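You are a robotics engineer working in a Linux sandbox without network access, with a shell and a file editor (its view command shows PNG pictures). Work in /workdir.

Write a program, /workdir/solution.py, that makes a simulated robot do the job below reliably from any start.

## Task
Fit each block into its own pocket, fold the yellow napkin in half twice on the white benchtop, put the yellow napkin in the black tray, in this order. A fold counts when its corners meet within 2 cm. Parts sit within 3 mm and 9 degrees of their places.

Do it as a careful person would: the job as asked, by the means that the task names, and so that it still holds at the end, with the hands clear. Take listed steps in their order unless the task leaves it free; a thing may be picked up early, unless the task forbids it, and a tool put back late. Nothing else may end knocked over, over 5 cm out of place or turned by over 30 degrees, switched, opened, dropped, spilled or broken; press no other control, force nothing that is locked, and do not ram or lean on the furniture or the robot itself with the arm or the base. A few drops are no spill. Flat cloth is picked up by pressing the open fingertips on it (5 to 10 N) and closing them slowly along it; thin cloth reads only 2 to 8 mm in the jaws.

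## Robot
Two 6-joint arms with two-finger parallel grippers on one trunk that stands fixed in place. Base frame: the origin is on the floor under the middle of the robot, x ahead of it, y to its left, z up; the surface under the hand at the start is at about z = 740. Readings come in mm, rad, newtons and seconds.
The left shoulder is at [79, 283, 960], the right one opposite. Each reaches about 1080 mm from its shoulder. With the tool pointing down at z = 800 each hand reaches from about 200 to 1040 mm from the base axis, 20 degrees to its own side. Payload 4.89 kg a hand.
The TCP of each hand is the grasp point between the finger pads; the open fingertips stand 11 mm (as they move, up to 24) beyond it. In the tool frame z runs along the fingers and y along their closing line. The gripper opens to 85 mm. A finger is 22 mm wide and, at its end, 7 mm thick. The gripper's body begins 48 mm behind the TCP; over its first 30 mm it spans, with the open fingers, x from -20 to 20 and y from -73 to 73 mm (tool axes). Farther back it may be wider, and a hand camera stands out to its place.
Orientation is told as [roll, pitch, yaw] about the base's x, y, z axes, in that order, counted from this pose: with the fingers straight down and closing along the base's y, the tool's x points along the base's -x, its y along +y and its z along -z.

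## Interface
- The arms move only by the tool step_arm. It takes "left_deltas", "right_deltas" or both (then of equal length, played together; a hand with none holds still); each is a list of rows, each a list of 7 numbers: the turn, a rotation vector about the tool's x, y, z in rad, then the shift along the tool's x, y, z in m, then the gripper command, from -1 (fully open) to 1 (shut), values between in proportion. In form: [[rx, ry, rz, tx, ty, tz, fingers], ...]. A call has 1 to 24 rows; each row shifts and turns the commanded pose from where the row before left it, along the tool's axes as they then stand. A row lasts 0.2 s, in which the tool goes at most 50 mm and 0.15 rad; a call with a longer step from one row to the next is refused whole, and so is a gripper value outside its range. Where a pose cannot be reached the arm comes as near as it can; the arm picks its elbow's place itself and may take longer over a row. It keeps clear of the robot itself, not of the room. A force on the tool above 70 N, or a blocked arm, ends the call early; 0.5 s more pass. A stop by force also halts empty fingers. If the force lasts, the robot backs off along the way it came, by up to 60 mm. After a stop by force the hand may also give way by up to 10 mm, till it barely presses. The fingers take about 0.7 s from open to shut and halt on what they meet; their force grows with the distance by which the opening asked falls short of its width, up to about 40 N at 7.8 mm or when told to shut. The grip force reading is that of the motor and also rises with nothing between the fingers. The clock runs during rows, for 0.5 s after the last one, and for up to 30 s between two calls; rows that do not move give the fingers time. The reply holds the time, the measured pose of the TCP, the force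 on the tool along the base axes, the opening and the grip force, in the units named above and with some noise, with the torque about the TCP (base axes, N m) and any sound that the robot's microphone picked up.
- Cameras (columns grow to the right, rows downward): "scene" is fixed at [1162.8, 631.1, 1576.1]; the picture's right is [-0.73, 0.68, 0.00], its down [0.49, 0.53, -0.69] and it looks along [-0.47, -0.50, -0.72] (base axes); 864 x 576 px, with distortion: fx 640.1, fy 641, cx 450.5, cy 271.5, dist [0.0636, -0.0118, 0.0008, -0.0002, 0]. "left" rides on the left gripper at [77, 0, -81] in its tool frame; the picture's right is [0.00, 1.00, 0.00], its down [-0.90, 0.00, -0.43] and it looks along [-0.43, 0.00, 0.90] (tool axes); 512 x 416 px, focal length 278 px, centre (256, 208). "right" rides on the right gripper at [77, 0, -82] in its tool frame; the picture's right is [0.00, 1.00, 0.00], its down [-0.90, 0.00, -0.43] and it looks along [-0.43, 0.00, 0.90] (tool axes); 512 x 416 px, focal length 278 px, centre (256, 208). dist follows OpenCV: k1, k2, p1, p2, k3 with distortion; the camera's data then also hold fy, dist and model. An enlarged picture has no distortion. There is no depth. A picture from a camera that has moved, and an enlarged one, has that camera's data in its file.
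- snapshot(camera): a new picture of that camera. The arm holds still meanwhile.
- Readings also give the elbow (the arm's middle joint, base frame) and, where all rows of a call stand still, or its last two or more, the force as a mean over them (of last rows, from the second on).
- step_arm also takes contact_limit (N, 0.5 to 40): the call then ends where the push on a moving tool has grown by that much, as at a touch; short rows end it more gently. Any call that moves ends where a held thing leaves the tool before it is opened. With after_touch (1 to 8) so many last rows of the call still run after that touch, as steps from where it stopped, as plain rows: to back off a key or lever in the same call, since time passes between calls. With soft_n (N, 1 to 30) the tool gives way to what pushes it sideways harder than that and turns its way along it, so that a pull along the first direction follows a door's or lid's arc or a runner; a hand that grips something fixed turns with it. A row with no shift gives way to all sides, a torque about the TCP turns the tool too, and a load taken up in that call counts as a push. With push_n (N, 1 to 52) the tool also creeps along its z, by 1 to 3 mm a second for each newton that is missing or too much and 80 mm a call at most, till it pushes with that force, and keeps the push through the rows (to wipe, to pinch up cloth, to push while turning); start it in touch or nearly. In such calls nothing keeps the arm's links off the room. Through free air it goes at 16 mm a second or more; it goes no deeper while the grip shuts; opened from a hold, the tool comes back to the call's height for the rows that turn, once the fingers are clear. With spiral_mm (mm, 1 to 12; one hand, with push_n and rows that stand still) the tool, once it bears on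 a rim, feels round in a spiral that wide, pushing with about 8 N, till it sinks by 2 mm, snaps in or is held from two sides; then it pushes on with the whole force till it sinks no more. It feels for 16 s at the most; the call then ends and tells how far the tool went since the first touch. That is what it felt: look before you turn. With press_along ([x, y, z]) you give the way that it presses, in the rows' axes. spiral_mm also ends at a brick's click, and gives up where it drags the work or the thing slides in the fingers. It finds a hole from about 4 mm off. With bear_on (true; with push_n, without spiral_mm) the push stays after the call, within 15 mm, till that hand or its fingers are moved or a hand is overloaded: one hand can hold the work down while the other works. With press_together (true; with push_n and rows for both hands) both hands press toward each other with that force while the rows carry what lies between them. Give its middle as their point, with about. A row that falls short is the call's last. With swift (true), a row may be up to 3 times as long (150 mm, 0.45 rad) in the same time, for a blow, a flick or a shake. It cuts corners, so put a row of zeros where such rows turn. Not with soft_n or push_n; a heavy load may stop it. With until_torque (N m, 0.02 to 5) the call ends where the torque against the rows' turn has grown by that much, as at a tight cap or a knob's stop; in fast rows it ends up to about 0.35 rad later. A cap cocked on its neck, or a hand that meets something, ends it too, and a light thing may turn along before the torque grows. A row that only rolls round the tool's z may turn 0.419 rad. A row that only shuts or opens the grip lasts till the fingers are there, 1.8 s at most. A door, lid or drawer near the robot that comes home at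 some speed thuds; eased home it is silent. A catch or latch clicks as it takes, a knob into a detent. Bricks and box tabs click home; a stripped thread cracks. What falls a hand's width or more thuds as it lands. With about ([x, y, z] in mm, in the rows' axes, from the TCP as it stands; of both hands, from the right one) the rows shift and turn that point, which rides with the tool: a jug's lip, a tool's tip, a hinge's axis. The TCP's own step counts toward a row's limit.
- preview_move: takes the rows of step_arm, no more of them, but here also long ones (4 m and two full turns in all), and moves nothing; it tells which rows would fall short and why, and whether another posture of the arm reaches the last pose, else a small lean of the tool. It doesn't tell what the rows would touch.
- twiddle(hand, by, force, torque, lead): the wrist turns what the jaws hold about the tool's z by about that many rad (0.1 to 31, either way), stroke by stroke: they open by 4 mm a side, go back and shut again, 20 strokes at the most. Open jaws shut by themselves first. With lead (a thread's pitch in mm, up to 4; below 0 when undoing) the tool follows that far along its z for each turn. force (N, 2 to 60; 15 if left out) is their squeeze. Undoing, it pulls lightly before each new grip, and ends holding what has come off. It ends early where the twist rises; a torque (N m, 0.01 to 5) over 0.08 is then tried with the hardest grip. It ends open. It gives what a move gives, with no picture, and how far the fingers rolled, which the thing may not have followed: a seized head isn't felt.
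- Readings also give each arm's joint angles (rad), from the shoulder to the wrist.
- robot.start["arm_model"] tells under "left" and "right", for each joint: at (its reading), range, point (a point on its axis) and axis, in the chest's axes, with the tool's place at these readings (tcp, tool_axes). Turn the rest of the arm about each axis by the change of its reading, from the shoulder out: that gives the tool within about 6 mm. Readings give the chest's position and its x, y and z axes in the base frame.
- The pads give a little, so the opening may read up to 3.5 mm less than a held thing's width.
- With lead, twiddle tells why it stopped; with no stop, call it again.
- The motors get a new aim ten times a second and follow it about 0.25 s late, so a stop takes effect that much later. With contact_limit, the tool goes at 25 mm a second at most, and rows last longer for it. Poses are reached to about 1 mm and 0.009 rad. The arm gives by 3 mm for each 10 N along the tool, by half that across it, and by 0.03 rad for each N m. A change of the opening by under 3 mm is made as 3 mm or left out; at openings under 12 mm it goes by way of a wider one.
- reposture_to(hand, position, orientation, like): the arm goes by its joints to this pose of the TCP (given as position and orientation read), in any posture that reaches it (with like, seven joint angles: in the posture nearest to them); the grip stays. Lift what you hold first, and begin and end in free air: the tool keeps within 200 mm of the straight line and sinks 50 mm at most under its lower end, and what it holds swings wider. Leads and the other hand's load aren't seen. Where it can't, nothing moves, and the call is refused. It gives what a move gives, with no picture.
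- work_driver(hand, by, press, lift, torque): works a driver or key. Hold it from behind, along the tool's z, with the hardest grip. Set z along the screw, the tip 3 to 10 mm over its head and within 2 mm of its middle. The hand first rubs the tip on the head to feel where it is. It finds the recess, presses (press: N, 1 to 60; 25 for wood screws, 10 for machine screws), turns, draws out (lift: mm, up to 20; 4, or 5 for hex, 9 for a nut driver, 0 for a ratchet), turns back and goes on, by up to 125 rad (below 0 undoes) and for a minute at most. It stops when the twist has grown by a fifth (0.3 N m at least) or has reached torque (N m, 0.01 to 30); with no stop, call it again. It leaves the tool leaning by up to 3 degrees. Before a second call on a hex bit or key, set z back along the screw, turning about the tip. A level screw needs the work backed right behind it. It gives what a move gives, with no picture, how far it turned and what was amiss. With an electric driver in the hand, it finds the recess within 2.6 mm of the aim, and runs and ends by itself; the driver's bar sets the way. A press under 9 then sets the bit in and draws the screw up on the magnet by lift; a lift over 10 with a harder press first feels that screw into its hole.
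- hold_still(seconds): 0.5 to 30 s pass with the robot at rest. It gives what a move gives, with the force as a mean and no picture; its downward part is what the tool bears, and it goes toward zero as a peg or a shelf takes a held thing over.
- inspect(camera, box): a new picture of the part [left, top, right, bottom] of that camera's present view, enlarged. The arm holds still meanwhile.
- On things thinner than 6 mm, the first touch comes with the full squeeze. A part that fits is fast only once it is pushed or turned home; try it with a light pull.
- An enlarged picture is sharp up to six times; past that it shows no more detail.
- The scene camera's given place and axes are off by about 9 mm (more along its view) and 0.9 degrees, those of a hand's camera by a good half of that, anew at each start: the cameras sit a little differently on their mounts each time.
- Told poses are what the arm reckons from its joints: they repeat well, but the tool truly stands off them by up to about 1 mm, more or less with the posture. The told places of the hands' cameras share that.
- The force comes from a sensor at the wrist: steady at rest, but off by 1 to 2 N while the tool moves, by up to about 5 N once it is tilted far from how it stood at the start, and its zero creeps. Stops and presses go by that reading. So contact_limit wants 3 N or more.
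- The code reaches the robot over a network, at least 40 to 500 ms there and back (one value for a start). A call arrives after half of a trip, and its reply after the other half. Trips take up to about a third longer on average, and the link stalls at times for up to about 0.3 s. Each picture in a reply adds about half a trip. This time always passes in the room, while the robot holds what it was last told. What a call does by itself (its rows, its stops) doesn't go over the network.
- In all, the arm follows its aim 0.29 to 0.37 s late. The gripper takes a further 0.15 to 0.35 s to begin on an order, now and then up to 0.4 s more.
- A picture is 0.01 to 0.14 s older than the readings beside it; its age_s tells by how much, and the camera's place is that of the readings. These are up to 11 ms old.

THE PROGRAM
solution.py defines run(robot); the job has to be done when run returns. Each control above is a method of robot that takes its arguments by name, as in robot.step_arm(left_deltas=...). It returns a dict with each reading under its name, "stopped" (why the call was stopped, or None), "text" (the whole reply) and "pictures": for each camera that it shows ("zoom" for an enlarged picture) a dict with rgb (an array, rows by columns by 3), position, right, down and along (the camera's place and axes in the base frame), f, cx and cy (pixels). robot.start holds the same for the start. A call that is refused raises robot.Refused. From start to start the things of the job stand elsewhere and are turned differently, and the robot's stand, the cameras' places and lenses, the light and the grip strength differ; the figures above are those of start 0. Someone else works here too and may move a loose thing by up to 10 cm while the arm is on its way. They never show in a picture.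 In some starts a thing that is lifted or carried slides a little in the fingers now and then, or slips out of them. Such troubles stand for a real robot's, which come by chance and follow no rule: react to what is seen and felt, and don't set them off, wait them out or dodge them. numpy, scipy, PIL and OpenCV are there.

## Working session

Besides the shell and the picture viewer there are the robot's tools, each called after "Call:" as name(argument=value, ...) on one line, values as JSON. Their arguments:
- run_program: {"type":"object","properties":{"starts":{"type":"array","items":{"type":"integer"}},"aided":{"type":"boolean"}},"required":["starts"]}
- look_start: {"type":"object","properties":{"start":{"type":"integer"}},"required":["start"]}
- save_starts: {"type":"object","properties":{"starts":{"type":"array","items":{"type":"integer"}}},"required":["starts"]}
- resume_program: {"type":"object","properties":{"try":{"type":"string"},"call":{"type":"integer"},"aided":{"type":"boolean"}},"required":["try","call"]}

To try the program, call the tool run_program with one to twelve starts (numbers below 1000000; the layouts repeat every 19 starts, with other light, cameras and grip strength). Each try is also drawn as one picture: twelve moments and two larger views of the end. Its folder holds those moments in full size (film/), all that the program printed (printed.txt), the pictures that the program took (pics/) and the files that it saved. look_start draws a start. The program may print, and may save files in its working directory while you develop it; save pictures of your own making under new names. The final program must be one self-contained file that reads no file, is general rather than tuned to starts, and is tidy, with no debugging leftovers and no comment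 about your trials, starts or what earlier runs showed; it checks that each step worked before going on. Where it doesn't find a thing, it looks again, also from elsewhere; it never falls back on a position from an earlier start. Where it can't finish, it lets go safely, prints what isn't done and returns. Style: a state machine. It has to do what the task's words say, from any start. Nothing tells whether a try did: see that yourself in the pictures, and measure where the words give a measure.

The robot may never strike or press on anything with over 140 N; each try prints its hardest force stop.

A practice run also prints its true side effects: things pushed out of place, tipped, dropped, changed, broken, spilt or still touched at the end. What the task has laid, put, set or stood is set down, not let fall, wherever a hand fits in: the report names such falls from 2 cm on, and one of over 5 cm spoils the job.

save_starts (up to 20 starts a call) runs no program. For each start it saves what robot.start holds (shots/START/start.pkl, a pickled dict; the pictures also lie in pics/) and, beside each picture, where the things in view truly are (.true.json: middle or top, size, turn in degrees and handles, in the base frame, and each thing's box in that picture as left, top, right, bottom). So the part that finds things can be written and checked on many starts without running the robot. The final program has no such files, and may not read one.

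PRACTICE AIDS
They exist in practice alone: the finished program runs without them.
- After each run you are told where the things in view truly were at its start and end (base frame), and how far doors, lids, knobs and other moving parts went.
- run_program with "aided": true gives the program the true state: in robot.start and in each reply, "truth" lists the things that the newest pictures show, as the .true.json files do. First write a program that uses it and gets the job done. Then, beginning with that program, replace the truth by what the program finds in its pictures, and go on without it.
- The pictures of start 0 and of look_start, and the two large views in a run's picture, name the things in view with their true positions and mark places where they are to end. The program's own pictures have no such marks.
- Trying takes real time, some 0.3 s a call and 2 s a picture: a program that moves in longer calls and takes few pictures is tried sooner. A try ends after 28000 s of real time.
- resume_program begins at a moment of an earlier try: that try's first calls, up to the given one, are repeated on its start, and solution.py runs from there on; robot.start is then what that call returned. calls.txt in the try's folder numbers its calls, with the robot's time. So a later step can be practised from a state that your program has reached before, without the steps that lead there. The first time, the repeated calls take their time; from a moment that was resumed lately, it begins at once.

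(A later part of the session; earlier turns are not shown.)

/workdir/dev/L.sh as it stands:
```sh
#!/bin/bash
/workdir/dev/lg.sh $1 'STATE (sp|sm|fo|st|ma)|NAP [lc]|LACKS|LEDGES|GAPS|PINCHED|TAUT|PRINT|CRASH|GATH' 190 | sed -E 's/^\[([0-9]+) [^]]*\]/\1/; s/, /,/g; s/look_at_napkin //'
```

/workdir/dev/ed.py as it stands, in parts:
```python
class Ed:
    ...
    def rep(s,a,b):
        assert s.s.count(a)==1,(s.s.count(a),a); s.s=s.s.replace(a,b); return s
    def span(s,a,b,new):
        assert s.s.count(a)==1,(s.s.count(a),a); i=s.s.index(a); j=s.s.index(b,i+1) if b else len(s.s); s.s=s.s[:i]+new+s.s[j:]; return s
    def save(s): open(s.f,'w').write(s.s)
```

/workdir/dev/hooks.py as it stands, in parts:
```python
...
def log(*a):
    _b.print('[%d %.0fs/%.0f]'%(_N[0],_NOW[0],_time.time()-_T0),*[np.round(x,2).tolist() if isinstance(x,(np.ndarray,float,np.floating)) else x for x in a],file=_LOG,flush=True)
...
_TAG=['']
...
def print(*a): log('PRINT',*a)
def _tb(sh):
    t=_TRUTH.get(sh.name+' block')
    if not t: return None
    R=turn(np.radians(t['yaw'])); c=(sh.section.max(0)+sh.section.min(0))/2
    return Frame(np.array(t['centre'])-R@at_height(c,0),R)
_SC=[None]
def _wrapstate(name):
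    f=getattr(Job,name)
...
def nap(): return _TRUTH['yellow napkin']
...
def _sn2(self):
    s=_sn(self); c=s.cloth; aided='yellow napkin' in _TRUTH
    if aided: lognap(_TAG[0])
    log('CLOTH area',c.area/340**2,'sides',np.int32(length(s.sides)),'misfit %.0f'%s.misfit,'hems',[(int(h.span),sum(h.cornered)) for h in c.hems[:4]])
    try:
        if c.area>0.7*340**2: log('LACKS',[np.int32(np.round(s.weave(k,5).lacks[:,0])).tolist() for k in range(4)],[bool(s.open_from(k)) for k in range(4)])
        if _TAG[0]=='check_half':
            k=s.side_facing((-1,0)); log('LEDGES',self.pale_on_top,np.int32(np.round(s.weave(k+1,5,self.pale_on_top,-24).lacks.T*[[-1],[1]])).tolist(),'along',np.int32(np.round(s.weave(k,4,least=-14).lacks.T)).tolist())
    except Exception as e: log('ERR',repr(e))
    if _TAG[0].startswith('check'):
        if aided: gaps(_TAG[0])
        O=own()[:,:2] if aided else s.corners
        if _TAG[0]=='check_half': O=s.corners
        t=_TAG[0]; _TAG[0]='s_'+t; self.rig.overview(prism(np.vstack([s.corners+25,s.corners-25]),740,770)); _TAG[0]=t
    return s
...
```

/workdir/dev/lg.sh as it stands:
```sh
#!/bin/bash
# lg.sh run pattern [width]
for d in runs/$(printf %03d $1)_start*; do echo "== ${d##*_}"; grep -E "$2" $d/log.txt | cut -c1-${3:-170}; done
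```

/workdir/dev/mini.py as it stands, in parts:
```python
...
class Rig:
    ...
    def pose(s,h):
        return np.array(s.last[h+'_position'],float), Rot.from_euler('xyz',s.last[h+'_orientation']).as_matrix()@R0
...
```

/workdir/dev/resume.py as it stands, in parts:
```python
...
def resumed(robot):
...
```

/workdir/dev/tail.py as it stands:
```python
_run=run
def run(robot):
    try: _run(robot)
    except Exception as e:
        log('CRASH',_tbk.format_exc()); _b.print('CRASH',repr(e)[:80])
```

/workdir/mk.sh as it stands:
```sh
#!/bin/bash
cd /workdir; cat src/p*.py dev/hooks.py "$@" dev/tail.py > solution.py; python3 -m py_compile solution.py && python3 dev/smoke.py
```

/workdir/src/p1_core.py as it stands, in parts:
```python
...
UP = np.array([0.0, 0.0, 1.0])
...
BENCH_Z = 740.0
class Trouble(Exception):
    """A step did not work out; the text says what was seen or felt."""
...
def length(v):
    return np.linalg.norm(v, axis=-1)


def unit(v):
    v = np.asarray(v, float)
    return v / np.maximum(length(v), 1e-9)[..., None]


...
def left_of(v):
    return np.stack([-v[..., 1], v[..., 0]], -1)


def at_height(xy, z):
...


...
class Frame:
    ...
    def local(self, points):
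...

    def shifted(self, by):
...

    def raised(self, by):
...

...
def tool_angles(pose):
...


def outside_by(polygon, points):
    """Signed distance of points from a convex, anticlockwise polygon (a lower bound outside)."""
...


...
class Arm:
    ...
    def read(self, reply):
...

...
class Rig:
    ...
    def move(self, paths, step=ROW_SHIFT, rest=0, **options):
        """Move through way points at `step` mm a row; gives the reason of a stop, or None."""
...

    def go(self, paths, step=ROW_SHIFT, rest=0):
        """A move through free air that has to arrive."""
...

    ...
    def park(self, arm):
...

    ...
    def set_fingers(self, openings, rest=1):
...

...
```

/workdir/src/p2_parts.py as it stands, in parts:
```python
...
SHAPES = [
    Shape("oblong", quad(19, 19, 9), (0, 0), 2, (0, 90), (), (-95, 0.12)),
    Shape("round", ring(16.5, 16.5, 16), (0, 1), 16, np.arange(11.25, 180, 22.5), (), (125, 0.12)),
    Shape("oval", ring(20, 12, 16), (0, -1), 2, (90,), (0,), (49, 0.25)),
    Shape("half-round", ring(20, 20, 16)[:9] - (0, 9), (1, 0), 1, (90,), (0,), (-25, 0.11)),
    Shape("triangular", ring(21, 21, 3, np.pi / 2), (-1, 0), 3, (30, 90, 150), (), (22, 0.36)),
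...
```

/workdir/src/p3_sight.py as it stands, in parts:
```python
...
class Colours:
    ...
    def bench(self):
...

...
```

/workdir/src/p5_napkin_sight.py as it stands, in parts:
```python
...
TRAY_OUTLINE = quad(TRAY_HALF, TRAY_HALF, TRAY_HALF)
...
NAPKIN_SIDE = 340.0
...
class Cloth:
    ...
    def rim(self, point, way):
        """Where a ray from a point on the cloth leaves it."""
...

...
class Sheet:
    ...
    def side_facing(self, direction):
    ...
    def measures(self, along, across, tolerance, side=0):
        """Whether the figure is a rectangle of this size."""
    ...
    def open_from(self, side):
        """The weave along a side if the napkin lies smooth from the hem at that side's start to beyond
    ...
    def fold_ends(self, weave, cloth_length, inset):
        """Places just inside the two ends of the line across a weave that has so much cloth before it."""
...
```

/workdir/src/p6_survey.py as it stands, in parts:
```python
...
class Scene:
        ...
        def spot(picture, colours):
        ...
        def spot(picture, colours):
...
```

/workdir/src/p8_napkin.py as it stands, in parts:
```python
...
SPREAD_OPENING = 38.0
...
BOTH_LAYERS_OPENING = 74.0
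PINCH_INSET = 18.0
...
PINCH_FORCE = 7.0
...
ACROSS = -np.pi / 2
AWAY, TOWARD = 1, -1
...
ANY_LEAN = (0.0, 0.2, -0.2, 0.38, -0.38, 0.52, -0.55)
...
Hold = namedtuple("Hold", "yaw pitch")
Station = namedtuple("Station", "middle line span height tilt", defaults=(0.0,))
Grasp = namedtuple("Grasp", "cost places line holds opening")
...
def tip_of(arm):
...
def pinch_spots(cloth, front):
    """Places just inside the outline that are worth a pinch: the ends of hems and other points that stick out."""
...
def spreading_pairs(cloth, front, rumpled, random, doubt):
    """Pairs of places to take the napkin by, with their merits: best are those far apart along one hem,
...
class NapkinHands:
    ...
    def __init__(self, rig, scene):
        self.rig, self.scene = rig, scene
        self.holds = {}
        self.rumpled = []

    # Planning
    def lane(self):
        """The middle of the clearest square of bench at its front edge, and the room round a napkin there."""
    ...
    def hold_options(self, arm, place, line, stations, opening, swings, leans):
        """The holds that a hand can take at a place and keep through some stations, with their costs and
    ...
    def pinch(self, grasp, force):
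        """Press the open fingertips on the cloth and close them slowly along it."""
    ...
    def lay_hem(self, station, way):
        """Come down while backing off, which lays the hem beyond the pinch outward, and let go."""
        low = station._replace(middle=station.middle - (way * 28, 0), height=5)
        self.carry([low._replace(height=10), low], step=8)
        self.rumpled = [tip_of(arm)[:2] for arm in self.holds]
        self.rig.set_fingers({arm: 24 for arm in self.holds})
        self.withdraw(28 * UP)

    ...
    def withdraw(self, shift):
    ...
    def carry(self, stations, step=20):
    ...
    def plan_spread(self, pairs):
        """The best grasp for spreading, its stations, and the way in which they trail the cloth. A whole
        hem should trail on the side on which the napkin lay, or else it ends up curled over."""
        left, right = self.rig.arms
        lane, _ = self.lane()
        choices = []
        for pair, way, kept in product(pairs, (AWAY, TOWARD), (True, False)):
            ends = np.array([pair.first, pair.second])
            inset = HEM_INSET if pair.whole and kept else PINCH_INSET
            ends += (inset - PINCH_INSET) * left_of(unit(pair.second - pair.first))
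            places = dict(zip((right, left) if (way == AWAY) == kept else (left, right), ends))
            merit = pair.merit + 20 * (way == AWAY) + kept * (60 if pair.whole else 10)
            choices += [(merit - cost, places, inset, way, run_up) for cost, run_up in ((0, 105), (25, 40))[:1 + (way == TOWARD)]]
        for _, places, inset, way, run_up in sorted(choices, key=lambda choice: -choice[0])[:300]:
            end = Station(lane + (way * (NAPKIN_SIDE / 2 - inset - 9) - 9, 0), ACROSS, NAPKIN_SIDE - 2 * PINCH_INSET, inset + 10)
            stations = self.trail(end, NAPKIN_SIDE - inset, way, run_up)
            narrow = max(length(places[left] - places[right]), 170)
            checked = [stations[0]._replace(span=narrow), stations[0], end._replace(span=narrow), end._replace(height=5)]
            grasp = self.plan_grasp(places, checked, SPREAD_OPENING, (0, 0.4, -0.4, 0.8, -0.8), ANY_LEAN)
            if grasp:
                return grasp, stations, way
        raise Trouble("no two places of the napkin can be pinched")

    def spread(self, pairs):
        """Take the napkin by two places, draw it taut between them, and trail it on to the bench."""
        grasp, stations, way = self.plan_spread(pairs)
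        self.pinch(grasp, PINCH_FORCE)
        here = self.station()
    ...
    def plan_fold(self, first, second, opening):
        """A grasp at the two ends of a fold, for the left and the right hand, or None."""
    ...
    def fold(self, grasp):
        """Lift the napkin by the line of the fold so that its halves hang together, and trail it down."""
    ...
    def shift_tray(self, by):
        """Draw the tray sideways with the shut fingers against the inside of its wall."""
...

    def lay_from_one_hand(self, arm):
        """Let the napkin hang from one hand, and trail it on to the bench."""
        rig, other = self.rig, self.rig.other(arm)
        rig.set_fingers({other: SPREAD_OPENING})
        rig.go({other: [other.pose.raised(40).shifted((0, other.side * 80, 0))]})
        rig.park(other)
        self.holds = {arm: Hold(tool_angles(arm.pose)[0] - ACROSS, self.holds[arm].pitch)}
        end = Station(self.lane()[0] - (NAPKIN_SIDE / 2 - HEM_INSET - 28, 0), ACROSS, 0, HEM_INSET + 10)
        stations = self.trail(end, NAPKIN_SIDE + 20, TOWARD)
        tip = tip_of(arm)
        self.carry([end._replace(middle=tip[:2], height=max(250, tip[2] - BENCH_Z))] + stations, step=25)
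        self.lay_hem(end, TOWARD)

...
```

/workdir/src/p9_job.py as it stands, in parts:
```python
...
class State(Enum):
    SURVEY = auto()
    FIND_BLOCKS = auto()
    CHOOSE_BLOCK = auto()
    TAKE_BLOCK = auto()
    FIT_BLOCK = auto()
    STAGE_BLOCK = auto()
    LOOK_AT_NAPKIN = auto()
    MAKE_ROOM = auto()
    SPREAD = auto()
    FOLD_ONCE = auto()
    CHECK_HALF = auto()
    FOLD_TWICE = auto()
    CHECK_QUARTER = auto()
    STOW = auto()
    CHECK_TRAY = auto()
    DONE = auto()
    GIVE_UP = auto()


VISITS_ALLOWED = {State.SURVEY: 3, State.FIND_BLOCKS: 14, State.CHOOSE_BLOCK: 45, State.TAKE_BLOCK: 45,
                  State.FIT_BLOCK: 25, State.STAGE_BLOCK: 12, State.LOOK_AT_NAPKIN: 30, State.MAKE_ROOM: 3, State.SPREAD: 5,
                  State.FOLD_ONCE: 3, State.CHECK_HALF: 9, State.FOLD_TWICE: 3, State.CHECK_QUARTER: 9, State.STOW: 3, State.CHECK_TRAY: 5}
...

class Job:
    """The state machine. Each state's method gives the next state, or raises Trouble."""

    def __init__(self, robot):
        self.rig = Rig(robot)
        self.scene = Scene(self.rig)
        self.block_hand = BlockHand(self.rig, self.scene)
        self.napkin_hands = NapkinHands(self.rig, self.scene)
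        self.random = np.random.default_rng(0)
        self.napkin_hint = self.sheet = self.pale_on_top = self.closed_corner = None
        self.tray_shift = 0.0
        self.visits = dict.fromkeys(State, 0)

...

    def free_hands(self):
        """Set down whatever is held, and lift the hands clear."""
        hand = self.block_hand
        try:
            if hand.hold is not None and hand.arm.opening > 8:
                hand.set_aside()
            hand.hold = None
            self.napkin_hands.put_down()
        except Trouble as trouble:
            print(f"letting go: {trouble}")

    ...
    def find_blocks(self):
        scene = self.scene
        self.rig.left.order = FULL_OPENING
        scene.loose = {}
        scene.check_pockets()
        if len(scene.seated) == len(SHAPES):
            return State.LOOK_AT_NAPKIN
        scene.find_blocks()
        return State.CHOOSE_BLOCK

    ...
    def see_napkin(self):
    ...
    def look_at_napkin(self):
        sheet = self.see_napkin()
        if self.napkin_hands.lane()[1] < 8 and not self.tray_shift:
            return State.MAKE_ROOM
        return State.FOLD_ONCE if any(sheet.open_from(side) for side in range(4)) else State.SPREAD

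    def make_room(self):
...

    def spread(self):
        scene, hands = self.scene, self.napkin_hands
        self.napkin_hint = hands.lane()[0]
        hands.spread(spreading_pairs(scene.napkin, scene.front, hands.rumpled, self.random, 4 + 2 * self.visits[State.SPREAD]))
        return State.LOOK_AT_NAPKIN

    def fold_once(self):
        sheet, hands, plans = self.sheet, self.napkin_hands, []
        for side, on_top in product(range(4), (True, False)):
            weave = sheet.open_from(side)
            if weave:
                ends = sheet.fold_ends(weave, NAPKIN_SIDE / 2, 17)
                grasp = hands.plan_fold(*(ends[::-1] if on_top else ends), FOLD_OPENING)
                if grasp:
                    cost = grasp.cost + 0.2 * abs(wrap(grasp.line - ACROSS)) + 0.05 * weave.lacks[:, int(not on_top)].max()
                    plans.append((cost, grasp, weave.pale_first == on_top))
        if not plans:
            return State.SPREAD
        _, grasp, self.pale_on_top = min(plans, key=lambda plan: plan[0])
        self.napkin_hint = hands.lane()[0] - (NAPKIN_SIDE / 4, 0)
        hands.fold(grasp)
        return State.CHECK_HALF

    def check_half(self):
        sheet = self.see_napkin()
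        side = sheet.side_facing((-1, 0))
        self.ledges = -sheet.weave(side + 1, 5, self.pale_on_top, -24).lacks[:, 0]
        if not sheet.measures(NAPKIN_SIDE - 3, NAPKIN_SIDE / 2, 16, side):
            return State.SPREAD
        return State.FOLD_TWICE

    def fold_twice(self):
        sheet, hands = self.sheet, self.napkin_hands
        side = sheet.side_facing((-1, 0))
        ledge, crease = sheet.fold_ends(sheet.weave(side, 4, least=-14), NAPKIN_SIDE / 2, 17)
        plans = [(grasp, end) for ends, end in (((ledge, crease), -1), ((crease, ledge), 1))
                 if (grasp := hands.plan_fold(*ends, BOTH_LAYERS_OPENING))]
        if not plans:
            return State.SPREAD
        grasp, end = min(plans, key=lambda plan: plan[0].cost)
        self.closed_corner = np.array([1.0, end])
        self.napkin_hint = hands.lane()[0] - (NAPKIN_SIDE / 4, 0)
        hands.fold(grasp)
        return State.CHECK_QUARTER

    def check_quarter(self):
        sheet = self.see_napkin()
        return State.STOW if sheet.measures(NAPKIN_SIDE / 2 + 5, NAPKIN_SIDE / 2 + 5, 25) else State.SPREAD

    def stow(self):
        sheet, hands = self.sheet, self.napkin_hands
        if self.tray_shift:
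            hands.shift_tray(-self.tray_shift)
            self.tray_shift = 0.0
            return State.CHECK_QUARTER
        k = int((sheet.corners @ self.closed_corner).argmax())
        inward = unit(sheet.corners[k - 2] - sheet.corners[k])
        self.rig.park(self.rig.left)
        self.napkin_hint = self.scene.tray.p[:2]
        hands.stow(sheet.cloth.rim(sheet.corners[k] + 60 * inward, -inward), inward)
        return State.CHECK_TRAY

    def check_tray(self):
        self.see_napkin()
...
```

```bash
cd /workdir; cat src/p4_grips.py src/p2_parts.py; cat dev/ed.py dev/res.py dev/sh.py dev/common.py
```

```text
# ---------------------------------------------------------------- choosing a grip on a block

Grip = namedtuple("Grip", "hold width opening goal cost")
PITCHES = np.radians([0, 10, -10, 20, -20, 30, -26, 38, -31, 45])
LOOK_BACK = 80.0


def surface_points(section, low, high, spacing=5.0):
    """Points on the sides and the top of a prism."""
    edge = np.vstack([np.linspace(a, b, int(length(b - a) / spacing) + 1, endpoint=False)
                      for a, b in zip(section, np.roll(section, -1, 0))])
    middle = section.mean(0)
    rings = int(length(edge - middle).min() / (2 * spacing)) + 1
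    top = [at_height(middle + (edge - middle) * k / rings, high) for k in range(rings)]
    return np.vstack(top + [at_height(edge, z) for z in np.linspace(low, high, 4)])


BLOCK_POINTS = {s: surface_points(s.section, -BLOCK_HEIGHT / 2, BLOCK_HEIGHT / 2) for s in SHAPES}
BOARD_POINTS = surface_points(BOARD_OUTLINE, -BOARD_HEIGHT, 0, 6.0)


def hand_room(pose, opening, points, solid=False):
    """The least distance of the hand from the benchtop and from some points; `solid` counts the gap
    between the fingers as part of the hand."""
    boxes = hand_boxes(opening) + solid * [((-11, 11), (-opening / 2, opening / 2), (-45, tip_reach(opening)))]
    boxes = np.sort(np.array(boxes, float), axis=2)
    middle, half = boxes.mean(2), (boxes[..., 1] - boxes[..., 0]) / 2
    room = (pose.carry(middle)[:, 2] - half @ np.abs(pose.R[2])).min() - BENCH_Z
    near = points[length(points - pose.p) < 190]
    if len(near):
        beyond = np.abs(pose.local(near)[:, None] - middle) - half
        room = min(room, (length(np.maximum(beyond, 0)) + np.minimum(beyond.max(2), 0)).min())
    return room


def jaws_on(shape, line):
    """The point midway between the jaws, and their opening, when they close on a block along a line."""
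    across = shape.section @ towards(line)
    along = shape.section @ left_of(towards(line))
    touching = along[(across > across.max() - 0.5) | (across < across.min() + 0.5)]
    middle = towards(line) * (across.max() + across.min()) + left_of(towards(line)) * (touching.max() + touching.min())
    return middle / 2, float(np.ptp(across))


def upright_holds(shape):
    """Tool frames in a standing block's frame, each with the width held and a cost."""
    holds = []
    for line, squares in shape.lines:
        middle, width = jaws_on(shape, line)
        for pitch in PITCHES:
            depth = 10.0 if abs(pitch) < 0.4 else 8.0
            pads = tool_pose(at_height(middle, BLOCK_HEIGHT / 2 - depth), line - np.pi / 2, pitch)
            holds.append((pads.backed(tip_reach(width) - 10), width, np.degrees(abs(pitch)) + 35 * (not squares)))
    return holds


def raising_holds(shape, block):
    """Holds on a lying block with which it can be stood on its end at -z."""
    holds = []
    for line in heading(np.cross(block.R[2], UP)) + np.array([0, np.pi]):
        middle, width = jaws_on(shape, line)
        for pitch in np.radians([50, 55, 60, 65, -30, -35]):
            for depth in (11.0, 16.0):
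                pads = tool_pose(at_height(middle, BLOCK_HEIGHT / 2 - depth), line - np.pi / 2, pitch)
                hold = pads.backed(tip_reach(width) - 10)
                lowest = (block @ hold).carry(box_corners((-11, 11), (0,), (tip_reach(width),)))[:, 2].min()
                lift = max(0.0, block.carry(shape.corners)[:, 2].min() + 1.5 - lowest)
                if (block @ hold).R[2, 2] < -0.45:
                    holds.append((hold.shifted(lift * block.R[2]), width, abs(np.degrees(pitch) - 55) / 3 + depth))
    return holds


def choose_grip(arm, holds, block, goals, around_block, around_goal):
    """The cheapest hold with which the arm can take a block and set it at one of the goals."""
    best = None
    for hold, width, cost in sorted(holds, key=lambda entry: entry[2]):
        if best and cost >= best.cost:
            break
        pick = block @ hold
        if not arm.reaches(pick, pick.backed(LOOK_BACK), pick.raised(55)):
            continue
        rooms = {opening: min(hand_room(pick.backed(b), opening, around_block) for b in (0, 12, 25))
                 for opening in (width + 18, width + 12, width + 8)}
        opening = max(rooms, key=lambda o: min(rooms[o], 5) + 0.4 * o)
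        if rooms[opening] < 0.5:
            continue
        for goal in goals:
            place = goal @ hold
            if not arm.reaches(place, place.raised(45)):
                continue
            swing = abs(arm.angles(place)[0] - arm.angles(pick)[0]) + abs(arm.angles(pick)[0] - arm.angles(arm.pose)[0])
            total = (cost + 3 * swing + 6 * max(0, 5 - rooms[opening]) + (width + 18 - opening)
                     + max(0, 30 - min(arm.slack(place), arm.slack(pick))) / 2
                     + 15 * max(0, max(abs(arm.posture(p).twist) for p in (pick, place)) - 2.5))
            if best and total >= best.cost:
                continue
            room = min(hand_room(place, width + 7, around_goal), arm.ground_room(place), arm.ground_room(pick))
            total += 4 * max(0, 4 - room)
            if room >= 0.5 and not (best and total >= best.cost):
                best = Grip(hold, width, opening, goal, total)
    return best


# ---------------------------------------------------------------- the blocks and their board

BLOCK_HEIGHT = 42.0
BLOCK_CHAMFER = 1.3
BOARD_HALF = 84.0
BOARD_HEIGHT = 20.0
POCKET_PITCH = 56.0
POCKET_DEPTH = 13.0
POCKET_PLAY = 0.75


def ring(a, b, corners, phase=0.0):
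    t = phase + np.arange(corners) * 2 * np.pi / corners
    return np.column_stack([a * np.cos(t), b * np.sin(t)])


def quad(bottom, top, half_height):
    return np.array([[bottom, -half_height], [top, half_height], [-top, half_height], [-bottom, -half_height]],
                    float)


def grown(polygon, by):
    normals = -left_of(unit(np.roll(polygon, -1, 0) - polygon))
    before = np.roll(normals, 1, 0)
    return polygon + by * (normals + before) / (1 + (normals * before).sum(1))[:, None]


def prism(polygon, low, high):
    return np.vstack([at_height(polygon, low), at_height(polygon, high)])


class Shape:
    """A block: its section, its pocket's cell, how many ways it fits, the closing lines (degrees) along
    which the jaws square it up, those along which they only hold it, and its hue (degrees) and least
    saturation. Its frame is at mid-height."""

    def __init__(self, name, section, cell, ways, lines, spare_lines, colour):
        self.name, self.section, self.ways, self.colour = name, section, ways, colour
        self.cell = POCKET_PITCH * np.array(cell, float)
        self.lines = [(np.radians(line + flip), line in lines) for line in (*lines, *spare_lines) for flip in (0, 180)]
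        self.rim = grown(section, POCKET_PLAY) + self.cell
        end = BLOCK_HEIGHT / 2
        self.corners = np.vstack([prism(section, BLOCK_CHAMFER - end, end - BLOCK_CHAMFER),
                                  prism(grown(section, -BLOCK_CHAMFER), -end, end)])

    def seat(self, board, way=0):
        """The block's frame in its pocket; the board's frame is at the middle of its top."""
        return board @ Frame(at_height(self.cell, BLOCK_HEIGHT / 2 - POCKET_DEPTH),
                             turn(2 * np.pi * way / self.ways))

    def rests(self):
        """The block's frames at rest on a level at z = 0: standing, then lying on each kind of side."""
        frames = [Frame(UP * BLOCK_HEIGHT / 2)]
        count = len(self.section)
        for k in range(count // self.ways):
            a, b = self.section[k], self.section[(k + 1) % count]
            along = unit(b - a)
            if a @ along < 0 < b @ along:
                inward = left_of(along)
                frames.append(Frame(-UP * (a @ inward), [[*along, 0], [0, 0, -1], [*inward, 0]]))
        return frames


SHAPES = [
    Shape("oblong", quad(19, 19, 9), (0, 0), 2, (0, 90), (), (-95, 0.12)),
    Shape("round", ring(16.5, 16.5, 16), (0, 1), 16, np.arange(11.25, 180, 22.5), (), (125, 0.12)),
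    Shape("oval", ring(20, 12, 16), (0, -1), 2, (90,), (0,), (49, 0.25)),
    Shape("half-round", ring(20, 20, 16)[:9] - (0, 9), (1, 0), 1, (90,), (0,), (-25, 0.11)),
    Shape("triangular", ring(21, 21, 3, np.pi / 2), (-1, 0), 3, (30, 90, 150), (), (22, 0.36)),
    Shape("square", quad(14, 14, 14), (-1, 1), 4, (0, 90), (), (2, 0.27)),
    Shape("hexagonal", ring(18, 18, 6), (1, 1), 6, (30, 90, 150), (), (-137, 0.14)),
    Shape("pentagonal", ring(18, 18, 5, np.pi / 2), (-1, -1), 5, (18, 54, 90, 126, 162), (), (180, 0.13)),
    Shape("trapezoid", quad(19, 9, 11), (1, -1), 1, (90,), (0,), None),
]
BOARD_OUTLINE = quad(BOARD_HALF, BOARD_HALF, BOARD_HALF)
BOARD_CORNERS = prism(BOARD_OUTLINE, -BOARD_HEIGHT, 0)


class Ed:
    def __init__(s,f): s.f='/workdir/src/'+[n for n in __import__('os').listdir('/workdir/src') if n.startswith(f)][0]; s.s=open(s.f).read()
    def rep(s,a,b):
        assert s.s.count(a)==1,(s.s.count(a),a); s.s=s.s.replace(a,b); return s
    def span(s,a,b,new):
        assert s.s.count(a)==1,(s.s.count(a),a); i=s.s.index(a); j=s.s.index(b,i+1) if b else len(s.s); s.s=s.s[:i]+new+s.s[j:]; return s
    def save(s): open(s.f,'w').write(s.s)
# res.py run start call STATE -> dev/resume.py (shim for resume_program)
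exec(open('dev/common.py').read())
run,st,call,state=int(sys.argv[1]),int(sys.argv[2]),int(sys.argv[3]),sys.argv[4]
d=f'runs/{run:03d}_start{st}'; T={}; tints={}
if os.path.exists(d+'/shim.pkl'): D=pickle.load(open(d+'/shim.pkl','rb'))
else:
    for f in sorted(glob.glob(d+'/k/*.pkl')):
        if int(f.split('/')[-1][:-4])>call: break
        k=pickle.load(open(f,'rb')); T.update({t['name']:t for t in k['truth'] or []})
        if k.get('tint') is not None: tints[k['camera']]=k['tint'].tolist()
    s=start(st%19)[0]; T={**start(st%19)[1],**T}
    D=dict(model=s['arm_model'],chest=s['chest position'],fix=[x.tolist() for x in k['fix']['left']],tints=tints,board=[*T['block board']['centre'][:2],T['block board']['yaw']],tray=T['kit tray']['top'][:2])
open('dev/resume.py','w').write(f'''_D={D!r}
def resumed(robot):
    _pk.dump(_D,open('shim.pkl','wb'))
    class P:
        Refused=robot.Refused
        def __getattr__(s,n): return getattr(robot,n)
    p=P(); r=dict(robot.hold_still(seconds=0.5)); pics={{}}
    for c in ('left','right','scene'):
        q=robot.snapshot(camera=c); pics[c]=q['pictures'][c]; _note(q)
    r.update(arm_model=_D['model'],pictures=pics); r['chest position']=_D['chest']; p.start=r
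    job=Job(p); S=job.scene; job.rig.left.fix=Frame(*_D['fix']); S.tints.update({{k:np.array(v) for k,v in _D['tints'].items()}})
    S.board=Frame([*_D['board'][:2],760],turn(np.radians(_D['board'][2]))); S.tray=Frame([*_D['tray'],740]); S.front=_D['tray'][0]-197; S.seated=set(SHAPES)
    _SC[0]=S; return job
def run(robot):
    resumed(robot).run(State.{state})
''')
import sys,pickle,glob,numpy as np,cv2
# sh.py cols width run[,run..] sel[,sel..]   sel = number or tag prefix ; run = 005_10
cols,w=int(sys.argv[1]),int(sys.argv[2]); ims=[]
for r in sys.argv[3].split(','):
    a,b=r.split('_'); d=f'runs/{int(a):03d}_start{b}'
    for f in sorted(glob.glob(d+'/k/*.pkl')):
        k=pickle.load(open(f,'rb')); n=int(f.split('/')[-1][:-4])
        if any((s.isdigit() and int(s)==n) or (not s.isdigit() and k['tag'].startswith(s)) or s=='all' for s in sys.argv[4].split(',')):
            im=cv2.imdecode(k['data']['rgb'],1)[...,::-1].copy()
            im=np.uint8(np.clip(im*(225/max(40,np.percentile(im,99))),0,255))
            dd=k['data']; R=np.column_stack([dd['right'],dd['down'],dd['along']])
            for t in k['truth'] or []:
                if 'own_corners' in t and len(sys.argv)<6:
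                    for i,c in enumerate(t['own_corners']):
                        q=(np.array(c)-dd['position'])@R
                        if q[2]>10:
                            p=(int(dd['cx']+dd['f']*q[0]/q[2]),int(dd['cy']+dd['f']*q[1]/q[2]))
                            cv2.circle(im,p,4,(0,0,255),1); cv2.putText(im,str(i),(p[0]+4,p[1]-4),0,.5,(0,0,255),1)
            im=cv2.resize(im,(w,int(w*416/512)),interpolation=cv2.INTER_AREA)
            cv2.putText(im,f"{b} {n} {k['tag']}",(4,14),0,.45,(0,255,0),1); ims.append(im)
while len(ims)%cols: ims.append(ims[0]*0)
cv2.imwrite('v/a.png',np.vstack([np.hstack(ims[i:i+cols]) for i in range(0,len(ims),cols)]))
import json,pickle,glob,sys,os,time
for _f in sorted(glob.glob('/workdir/src/p*.py')): exec(compile(open(_f).read(),_f,'exec'))
def start(i):
    T={}
    for c in ['left','right','scene']:
        for t in json.load(open(f'/workdir/shots/{i}/pics/000_{c}.true.json'))['things']: T[t['name']]=t
    return pickle.load(open(f'/workdir/shots/{i}/start.pkl','rb')),T
def tblock(sh,t):
    R=turn(np.radians(t['yaw'])); c=(sh.section.max(0)+sh.section.min(0))/2
    return Frame(np.array(t['centre'])-R@at_height(c,0),R)
def tboard(t): return Frame(at_height(t['centre'],760),turn(np.radians(t['yaw'])))
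_S0=start(0)[0]
def kpic(f,fix=None):
    k=pickle.load(open(f,'rb')); d=k['data']; d['rgb']=cv2.imdecode(d['rgb'],1); k['T']={t['name']:t for t in k['truth'] or []}
    if k['camera']=='scene': return Picture(d),k
    arm=Arm(k['camera'],_S0); arm.read(k['reply']); arm.mount=Frame(*k['mount'][arm.name]); arm.fix=fix or Frame(*k['fix'][arm.name])
    p=Picture(d,arm.fix); p.tool=p.told@arm.mount.inverse(); p.hand=arm.hand_mask(p); k['arm']=arm
    return p,k
def sheet(ims,cols,out='/workdir/v/a.png',w=512):
    h=int(w*ims[0].shape[0]/ims[0].shape[1])
    ims=[cv2.resize(np.ascontiguousarray(i[...,::-1]),(w,h),interpolation=cv2.INTER_AREA) for i in ims]
    while len(ims)%cols: ims.append(ims[0]*0)
    cv2.imwrite(out,np.vstack([np.hstack(ims[i:i+cols]) for i in range(0,len(ims),cols)]))
def text(im,s,y=16): cv2.putText(im,s,(4,y),0,.5,(0,255,0),1); return im
```

```bash
cd /workdir; cat > /tmp/e.py <<'E'
exec(open('dev/ed.py').read())
e=Ed('p8')
e.rep("        self.rumpled = []\n","        self.let_go_at = {}\n")
e.rep("        self.rumpled = [tip_of(arm)[:2] for arm in self.holds]\n","")
e.rep("""        self.holds = {}
        if self.rig.move(paths""","""        self.let_go_at = {arm: tip_of(arm)[:2] for arm in self.holds}
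        self.holds = {}
        if self.rig.move(paths""")
e.rep("""            ends += (inset - PINCH_INSET) * left_of(unit(pair.second - pair.first))
""","""            along = unit(pair.second - pair.first)
            ends += (inset - PINCH_INSET) * left_of(along) + 5 * np.array([along, -along])
""")
e.rep("""        raise Trouble("no two places of the napkin can be pinched")

    def spread(self, pairs):
        \"\"\"Take the napkin by two places, draw it taut between them, and trail it on to the bench.\"\"\"
        grasp, stations, way = self.plan_spread(pairs)
""","""        return None

    def spread(self, grasp, stations, way):
        \"\"\"Take the napkin by two places, draw it taut between them, and trail it on to the bench.\"\"\"
""")
e.span("    def lay_from_one_hand(self, arm):",None,'''    def lone_trail(self, arm):
        """Stations along a diagonal of the lane for cloth that hangs from one hand."""
        middle, half = self.lane()[0], np.array([130.0, arm.side * 130.0])
        return [Station(middle + share * half, ACROSS, 0, height) for share, height in ((1, 470), (1, 430), (-0.6, 70), (-0.9, 40))]

    def lay_from_one_hand(self, arm):
        """Let the napkin hang from one hand, and trail it on to the bench."""
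        stations, tip = self.lone_trail(arm), tip_of(arm)
        self.carry([Station(tip[:2], ACROSS, 0, max(260, tip[2] - BENCH_Z))] + stations, step=25)
        self.lay_hem(stations[-1], TOWARD)

    def shake_out(self, places):
        """Lift the napkin by the first of some places that a hand can pinch, so that it falls open."""
        for place, arm in product(places, self.rig.arms[::-1]):
            stations = self.lone_trail(arm)[::3]
            options = self.hold_options(arm, place, ACROSS, stations, SPREAD_OPENING, (0, 0.8, -0.8, 1.57), ANY_LEAN[:5])
            if options:
                cost, hold, _ = min(options, key=lambda option: option[0])
                self.rig.park(self.rig.other(arm))
                self.pinch(Grasp(cost, {arm: place}, ACROSS, {arm: hold}, SPREAD_OPENING), PINCH_FORCE)
                self.lay_from_one_hand(arm)
                return
        raise Trouble("no place of the napkin can be pinched")

    def put_down(self):
        """Set down whatever cloth the hands still hold, and lift them."""
        rig = self.rig
        holding = [arm for arm in self.holds if 0.2 < arm.opening < 14]
        if holding and tip_of(holding[0])[2] > BENCH_Z + 60:
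            arm, other = holding[0], rig.other(holding[0])
            if other in self.holds:
                rig.set_fingers({other: SPREAD_OPENING})
                rig.go({other: [other.pose.raised(40).shifted((0, other.side * 80, 0))]})
                rig.park(other)
            self.holds = {arm: Hold(tool_angles(arm.pose)[0] - ACROSS, self.holds[arm].pitch)}
            self.lay_from_one_hand(arm)
        elif self.holds:
            rig.set_fingers({arm: SPREAD_OPENING for arm in self.holds})
            self.withdraw(20 * UP)


''')
e.save()
e=Ed('p9')
e.rep("    SPREAD = auto()\n","    SHAKE_OUT = auto()\n    SPREAD = auto()\n")
e.span("VISITS_ALLOWED =","class Job:",'''VISITS_ALLOWED = {State.SURVEY: 3, State.FIND_BLOCKS: 16, State.CHOOSE_BLOCK: 45, State.TAKE_BLOCK: 45,
                  State.FIT_BLOCK: 25, State.STAGE_BLOCK: 12, State.LOOK_AT_NAPKIN: 60, State.MAKE_ROOM: 3,
                  State.SHAKE_OUT: 3, State.SPREAD: 9, State.FOLD_ONCE: 3, State.CHECK_HALF: 20, State.FOLD_TWICE: 3,
                  State.CHECK_QUARTER: 20, State.STOW: 4, State.CHECK_TRAY: 8}
BLOCK_STATES = (State.FIND_BLOCKS, State.CHOOSE_BLOCK, State.TAKE_BLOCK, State.FIT_BLOCK, State.STAGE_BLOCK)
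AFTER_TROUBLE = {State.SURVEY: State.SURVEY, State.CHECK_HALF: State.CHECK_HALF, State.FOLD_TWICE: State.CHECK_HALF,
                 State.CHECK_QUARTER: State.CHECK_QUARTER, State.STOW: State.CHECK_QUARTER,
                 State.CHECK_TRAY: State.CHECK_TRAY, **dict.fromkeys(BLOCK_STATES, State.FIND_BLOCKS)}


''')
e.span("        self.napkin_hint = self.sheet = self.pale_on_top","    def free_hands(self):",'''        self.napkin_hint = self.sheet = self.pale_on_top = self.closed_hand = None
        self.tray_shift = 0.0
        self.poor_spreads = 0
        self.stowed = False
        self.visits = dict.fromkeys(State, 0)

    def run(self, state=State.SURVEY):
        while state is not State.DONE:
            self.visits[state] += 1
            if self.visits[state] > VISITS_ALLOWED[state]:
                break
            try:
                state = getattr(self, state.name.lower())()
            except Trouble as trouble:
                print(f"{state.name}: {trouble}")
                self.free_hands()
                state = AFTER_TROUBLE.get(state, State.LOOK_AT_NAPKIN)
        self.report(state)

    def report(self, state):
        undone = [f"the {shape.name} block is not in its pocket" for shape in SHAPES if shape not in self.scene.seated]
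        if not self.stowed:
            undone.append("the napkin is not in the tray, folded twice")
        print(f"Gave up at {state.name}: {'; '.join(undone)}." if undone else "Done.")

''')
e.rep("    DONE = auto()\n    GIVE_UP = auto()\n","    DONE = auto()\n")
e.rep("""        if len(scene.seated) == len(SHAPES):
            return State.LOOK_AT_NAPKIN
""","""        if len(scene.seated) == len(SHAPES):
            return State.DONE if self.stowed else State.LOOK_AT_NAPKIN
""")
e.rep("""        return State.FOLD_ONCE if any(sheet.open_from(side) for side in range(4)) else State.SPREAD
""","""        if any(sheet.open_from(side) for side in range(4)):
            return State.FOLD_ONCE
        self.poor_spreads = self.poor_spreads + 1 if sheet.cloth.area < 0.6 * NAPKIN_SIDE ** 2 else 0
        return State.SHAKE_OUT if self.poor_spreads > 4 else State.SPREAD
""")
e.span("    def spread(self):","    def fold_once(self):",'''    def shake_out(self):
        cloth, hands = self.scene.napkin, self.napkin_hands
        spots = sorted(pinch_spots(cloth, self.scene.front), key=lambda spot: -spot.cornered - spot.worth - self.random.random())
        inner = [spot.place + 10 * unit(cloth.middle - spot.place) for spot in spots]
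        if self.closed_hand:
            inner.sort(key=lambda place: -length(place - hands.let_go_at[self.closed_hand]))
        self.napkin_hint, self.poor_spreads, self.closed_hand = hands.lane()[0], 0, None
        hands.shake_out(inner + [cloth.middle])
        return State.LOOK_AT_NAPKIN

    def spread(self):
        scene, hands = self.scene, self.napkin_hands
        doubt = min(4 + 2 * self.visits[State.SPREAD], 25)
        plan = hands.plan_spread(spreading_pairs(scene.napkin, scene.front, hands.let_go_at.values(), self.random, doubt))
        if plan is None:
            return State.SHAKE_OUT
        self.napkin_hint = hands.lane()[0]
        hands.spread(*plan)
        return State.LOOK_AT_NAPKIN

''')
e.span("    def check_half(self):","def run(robot):",'''    def check_half(self):
        sheet = self.see_napkin()
        side = sheet.side_facing((-1, 0))
        if not sheet.measures(NAPKIN_SIDE - 3, NAPKIN_SIDE / 2, 16, side):
            return State.SPREAD
        return State.FOLD_TWICE

    def fold_twice(self):
        sheet, hands = self.sheet, self.napkin_hands
        side = sheet.side_facing((-1, 0))
        weave = sheet.weave(side, 4, least=-14)
        sticking_out = np.minimum(weave.lacks[0], 0)
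        hems, crease = sheet.fold_ends(weave, (NAPKIN_SIDE + sticking_out[0] - sticking_out[1]) / 2, 17)
        plans = [(grasp, arm) for ends, arm in (((hems, crease), self.rig.right), ((crease, hems), self.rig.left))
                 if (grasp := hands.plan_fold(*ends, BOTH_LAYERS_OPENING))]
        if not plans:
            return State.SPREAD
        grasp, closed_hand = min(plans, key=lambda plan: plan[0].cost)
        self.napkin_hint = hands.lane()[0] - (NAPKIN_SIDE / 4, 0)
        hands.fold(grasp)
        self.closed_hand = closed_hand
        return State.CHECK_QUARTER

    def check_quarter(self):
        sheet = self.see_napkin()
        return State.STOW if sheet.measures(NAPKIN_SIDE / 2 + 5, NAPKIN_SIDE / 2 + 5, 25) else State.SHAKE_OUT

    def stow(self):
        sheet, hands = self.sheet, self.napkin_hands
        if self.tray_shift:
            hands.shift_tray(-self.tray_shift)
            self.tray_shift = 0.0
            return State.CHECK_QUARTER
        k = int(length(sheet.corners - hands.let_go_at[self.closed_hand]).argmin())
        inward = unit(sheet.corners[k - 2] - sheet.corners[k])
        self.rig.park(self.rig.left)
        self.closed_hand = self.rig.right
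        hands.stow(sheet.cloth.rim(sheet.corners[k] + 60 * inward, -inward), inward)
        self.napkin_hint = self.scene.tray.p[:2]
        return State.CHECK_TRAY

    def check_tray(self):
        cloth = self.see_napkin().cloth
        beyond = outside_by(TRAY_OUTLINE, self.scene.tray.local(at_height(cloth.outline, BENCH_Z))[:, :2]).max()
        self.stowed = beyond < 20 and cloth.area < 0.32 * NAPKIN_SIDE ** 2
        return State.FIND_BLOCKS if self.stowed else State.SHAKE_OUT


''')
e.save()
E
python3 /tmp/e.py; grep -n "closed_hand\|let_go_at" src/*.py
```

```text
src/p8_napkin.py:97:        self.let_go_at = {}
src/p8_napkin.py:250:        self.let_go_at = {arm: tip_of(arm)[:2] for arm in self.holds}
src/p9_job.py:42:        self.napkin_hint = self.sheet = self.pale_on_top = self.closed_hand = None
src/p9_job.py:147:        if self.closed_hand:
src/p9_job.py:148:            inner.sort(key=lambda place: -length(place - hands.let_go_at[self.closed_hand]))
src/p9_job.py:149:        self.napkin_hint, self.poor_spreads, self.closed_hand = hands.lane()[0], 0, None
src/p9_job.py:156:        plan = hands.plan_spread(spreading_pairs(scene.napkin, scene.front, hands.let_go_at.values(), self.random, doubt))
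src/p9_job.py:197:        grasp, closed_hand = min(plans, key=lambda plan: plan[0].cost)
src/p9_job.py:200:        self.closed_hand = closed_hand
src/p9_job.py:213:        k = int(length(sheet.corners - hands.let_go_at[self.closed_hand]).argmin())
src/p9_job.py:216:        self.closed_hand = self.rig.right
```

```bash
cd /workdir; cat > /tmp/e.py <<'E'
exec(open('dev/ed.py').read())
e=Ed('p9')
e.rep("self.pale_on_top = self.closed_hand = None","self.pale_on_top = self.closed_corner = None")
e.rep("""        if self.closed_hand:
            inner.sort(key=lambda place: -length(place - hands.let_go_at[self.closed_hand]))
        self.napkin_hint, self.poor_spreads, self.closed_hand = hands.lane()[0], 0, None
""","""        if self.closed_corner is not None:
            inner.sort(key=lambda place: -length(place - self.closed_corner))
        self.napkin_hint, self.poor_spreads, self.closed_corner = hands.lane()[0], 0, None
""")
e.rep("        self.closed_hand = closed_hand\n","        self.closed_corner = hands.let_go_at[closed_hand]\n")
e.span("        k = int(length(sheet.corners - hands.let_go_at","    def check_tray",'''        k = int(length(sheet.corners - self.closed_corner).argmin())
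        inward = unit(sheet.corners[k - 2] - sheet.corners[k])
        self.rig.park(self.rig.left)
        try:
            hands.stow(sheet.cloth.rim(sheet.corners[k] + 60 * inward, -inward), inward)
        finally:
            if hands.holds:
                self.free_hands()
                self.closed_corner = hands.let_go_at[self.rig.right]
        self.napkin_hint, self.closed_corner = self.scene.tray.p[:2], hands.let_go_at[self.rig.right]
        return State.CHECK_TRAY

''')
e.save()
E
python3 /tmp/e.py
python3 - <<'E'
s=open('/workdir/dev/hooks.py').read()
s=s.replace("""    except Exception as e: log('ERR',repr(e))
""","""        if _TAG[0]=='check_tray': log('TRAY',np.int32(self.scene.tray.local(at_height(s.corners,740))[:,:2]).tolist(),np.int32(np.array(nap()['corners'])-[*_TRUTH['kit tray']['top'][:2],740]).tolist() if aided else '')
    except Exception as e: log('ERR',repr(e))
""")
open('/workdir/dev/hooks.py','w').write(s)
E
sed -i 's/STATE (sp|sm|fo|st|ma)/STATE (sp|sh|fo|sto|ma)|TRAY/' dev/L.sh
python3 dev/res.py 35 15 365 SHAKE_OUT; grep -o "'tray': [^]]*]" dev/resume.py; grep -n "" runs/035_start15/calls.txt | sed -n '360,376p' | cut -c1-120
```

```text
'tray': [770.0, -521.0]
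360:360 680.7 s step_arm
361:361 682.9 s step_arm
362:362 686.9 s step_arm
363:363 690.3 s step_arm
364:364 690.4 s snapshot
365:365 690.8 s inspect
366:366 691.0 s inspect
367:367 694.8 s step_arm
368:368 697.4 s step_arm
369:369 701.5 s step_arm
370:370 704.9 s step_arm
371:371 706.5 s step_arm
372:372 706.6 s snapshot
373:373 707.0 s inspect
374:374 707.2 s inspect
375:375 712.0 s step_arm
376:376 716.4 s step_arm
```

```bash
cd /workdir; cat > dev/x9.py <<'E'
def run(robot):
    job=resumed(robot); job.tray_shift=-36; job.napkin_hint=np.array([690,-215.]); job.closed_corner=np.array([780,-300.])
    VISITS_ALLOWED[State.SPREAD]=3; VISITS_ALLOWED[State.FOLD_ONCE]=0
    job.see_napkin(); job.run(State.SHAKE_OUT)
E
./mk.sh dev/resume.py dev/x9.py
```

```text
smoke ok
```

Call:
resume_program(try="035_start15", call=365, aided=true)

```text
start 15: the program ran to its end; ended at 922 s after 94 calls; force stops 0; side effects: none; picture: runs/036_start15/film.png
truly, at the start (base frame, mm): block board middle [955.0, 77.0, 750.0], turned 40.0 degrees; square block middle [925.0, 253.0, 761.0], turned 166.0 degrees; round block middle [708.0, 32.0, 761.0], turned -103.0 degrees; hexagonal block middle [652.0, -49.0, 761.0], turned -45.0 degrees; triangular block middle [817.0, 362.0, 761.0], turned 133.0 degrees; oblong block middle [677.0, 112.0, 761.0], turned -30.0 degrees; half-round block middle [810.0, 13.0, 761.0], turned -86.0 degrees; pentagonal block middle [741.0, 303.0, 761.0], turned 18.0 degrees; oval block middle [792.0, 108.0, 761.0], turned -159.0 degrees; trapezoid block middle [647.0, 395.0, 761.0], turned -75.0 degrees; yellow napkin middle [818.0, -199.0, 760.0], its own corners [[808.0, -108.0, 741.0], [742.0, -179.0, 741.0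], [819.0, -292.0, 741.0], [905.0, -139.0, 741.0]], 27% lying open; white benchtop top [925.0, -150.0, 740.0], turned -90.0 degrees; kit tray top [770.0, -485.0, 744.0], turned -90.0 degrees; black tray middle [770.0, -485.0, 755.0], turned -90.0 degrees
truly, at the end (base frame, mm): block board middle [955.0, 77.0, 750.0], turned 40.0 degrees; square block middle [877.0, 84.0, 768.0], turned 129.0 degrees; round block middle [919.0, 119.0, 768.0], turned -95.0 degrees; hexagonal block middle [962.0, 155.0, 768.0], turned -21.0 degrees; triangular block middle [910.0, 37.0, 768.0], turned 160.0 degrees; oblong block middle [955.0, 77.0, 768.0], turned 39.0 degrees; half-round block middle [997.0, 114.0, 768.0], turned 40.0 degrees; pentagonal block middle [948.0, 0.0, 768.0], turned -33.0 degrees; oval block middle [990.0, 34.0, 768.0], turned -141.0 degrees; trapezoid block middle [1034.0, 69.0, 768.0], turned 40.0 degrees; yellow napkin middle [732.0, -230.0, 744.0], its own corners [[868.0, -400.0, 741.0], [636.0, -356.0, 741.0], [631.0, -50.0, 745.0], [880.0, -79.0, 752.0]], 74% lying open; white benchtop top [925.0, -150.0, 740.0], turned -90.0 degrees; kit tray top [770.0, -525.0, 744.0], turned -91.0 degrees
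```

```bash
cd /workdir; dev/L.sh 36; python3 dev/pv.py 5 300 36_15
```

```text
== start15
4 STATE shake_out 
10 PINCHED [1.9]
20 NAP [[905,-398,742],[810,-180,745],[668,-62,742],[763,-258,741]] open 0.38 top 769.0
20 STATE spread 
27 PINCHED [3.7,3.3]
30 TAUT 326.08
43 NAP [[855,-395,783],[837,-184,741],[843,10,744],[770,-126,741]] open 0.35 top 783.0
43 STATE spread 
55 PINCHED [1.9,3.3]
58 TAUT 248.18
68 NAP [[875,-352,776],[701,-357,741],[617,-72,745],[866,-73,746]] open 0.7 top 776.0
68 STATE spread 
76 PINCHED [2.2,3.0]
79 TAUT 304.49
90 NAP [[868,-400,741],[636,-356,741],[631,-50,745],[880,-79,752]] open 0.74 top 768.0
90 LACKS [[23,8,5,6,6],[6,1,-5,2,-6],[1,2,3,4,7],[5,2,0,1,1]] [False,False,True,False]
90 PRINT Gave up at FOLD_ONCE: the napkin is not in the tray,folded twice.
```

View /workdir/v/a.png

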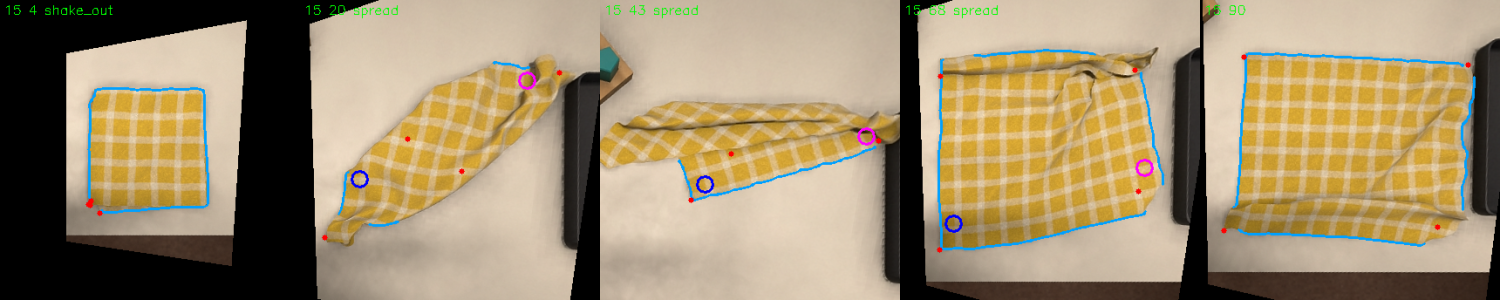

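```bash
cd /workdir; ./mk.sh
```

```text
smoke ok
```

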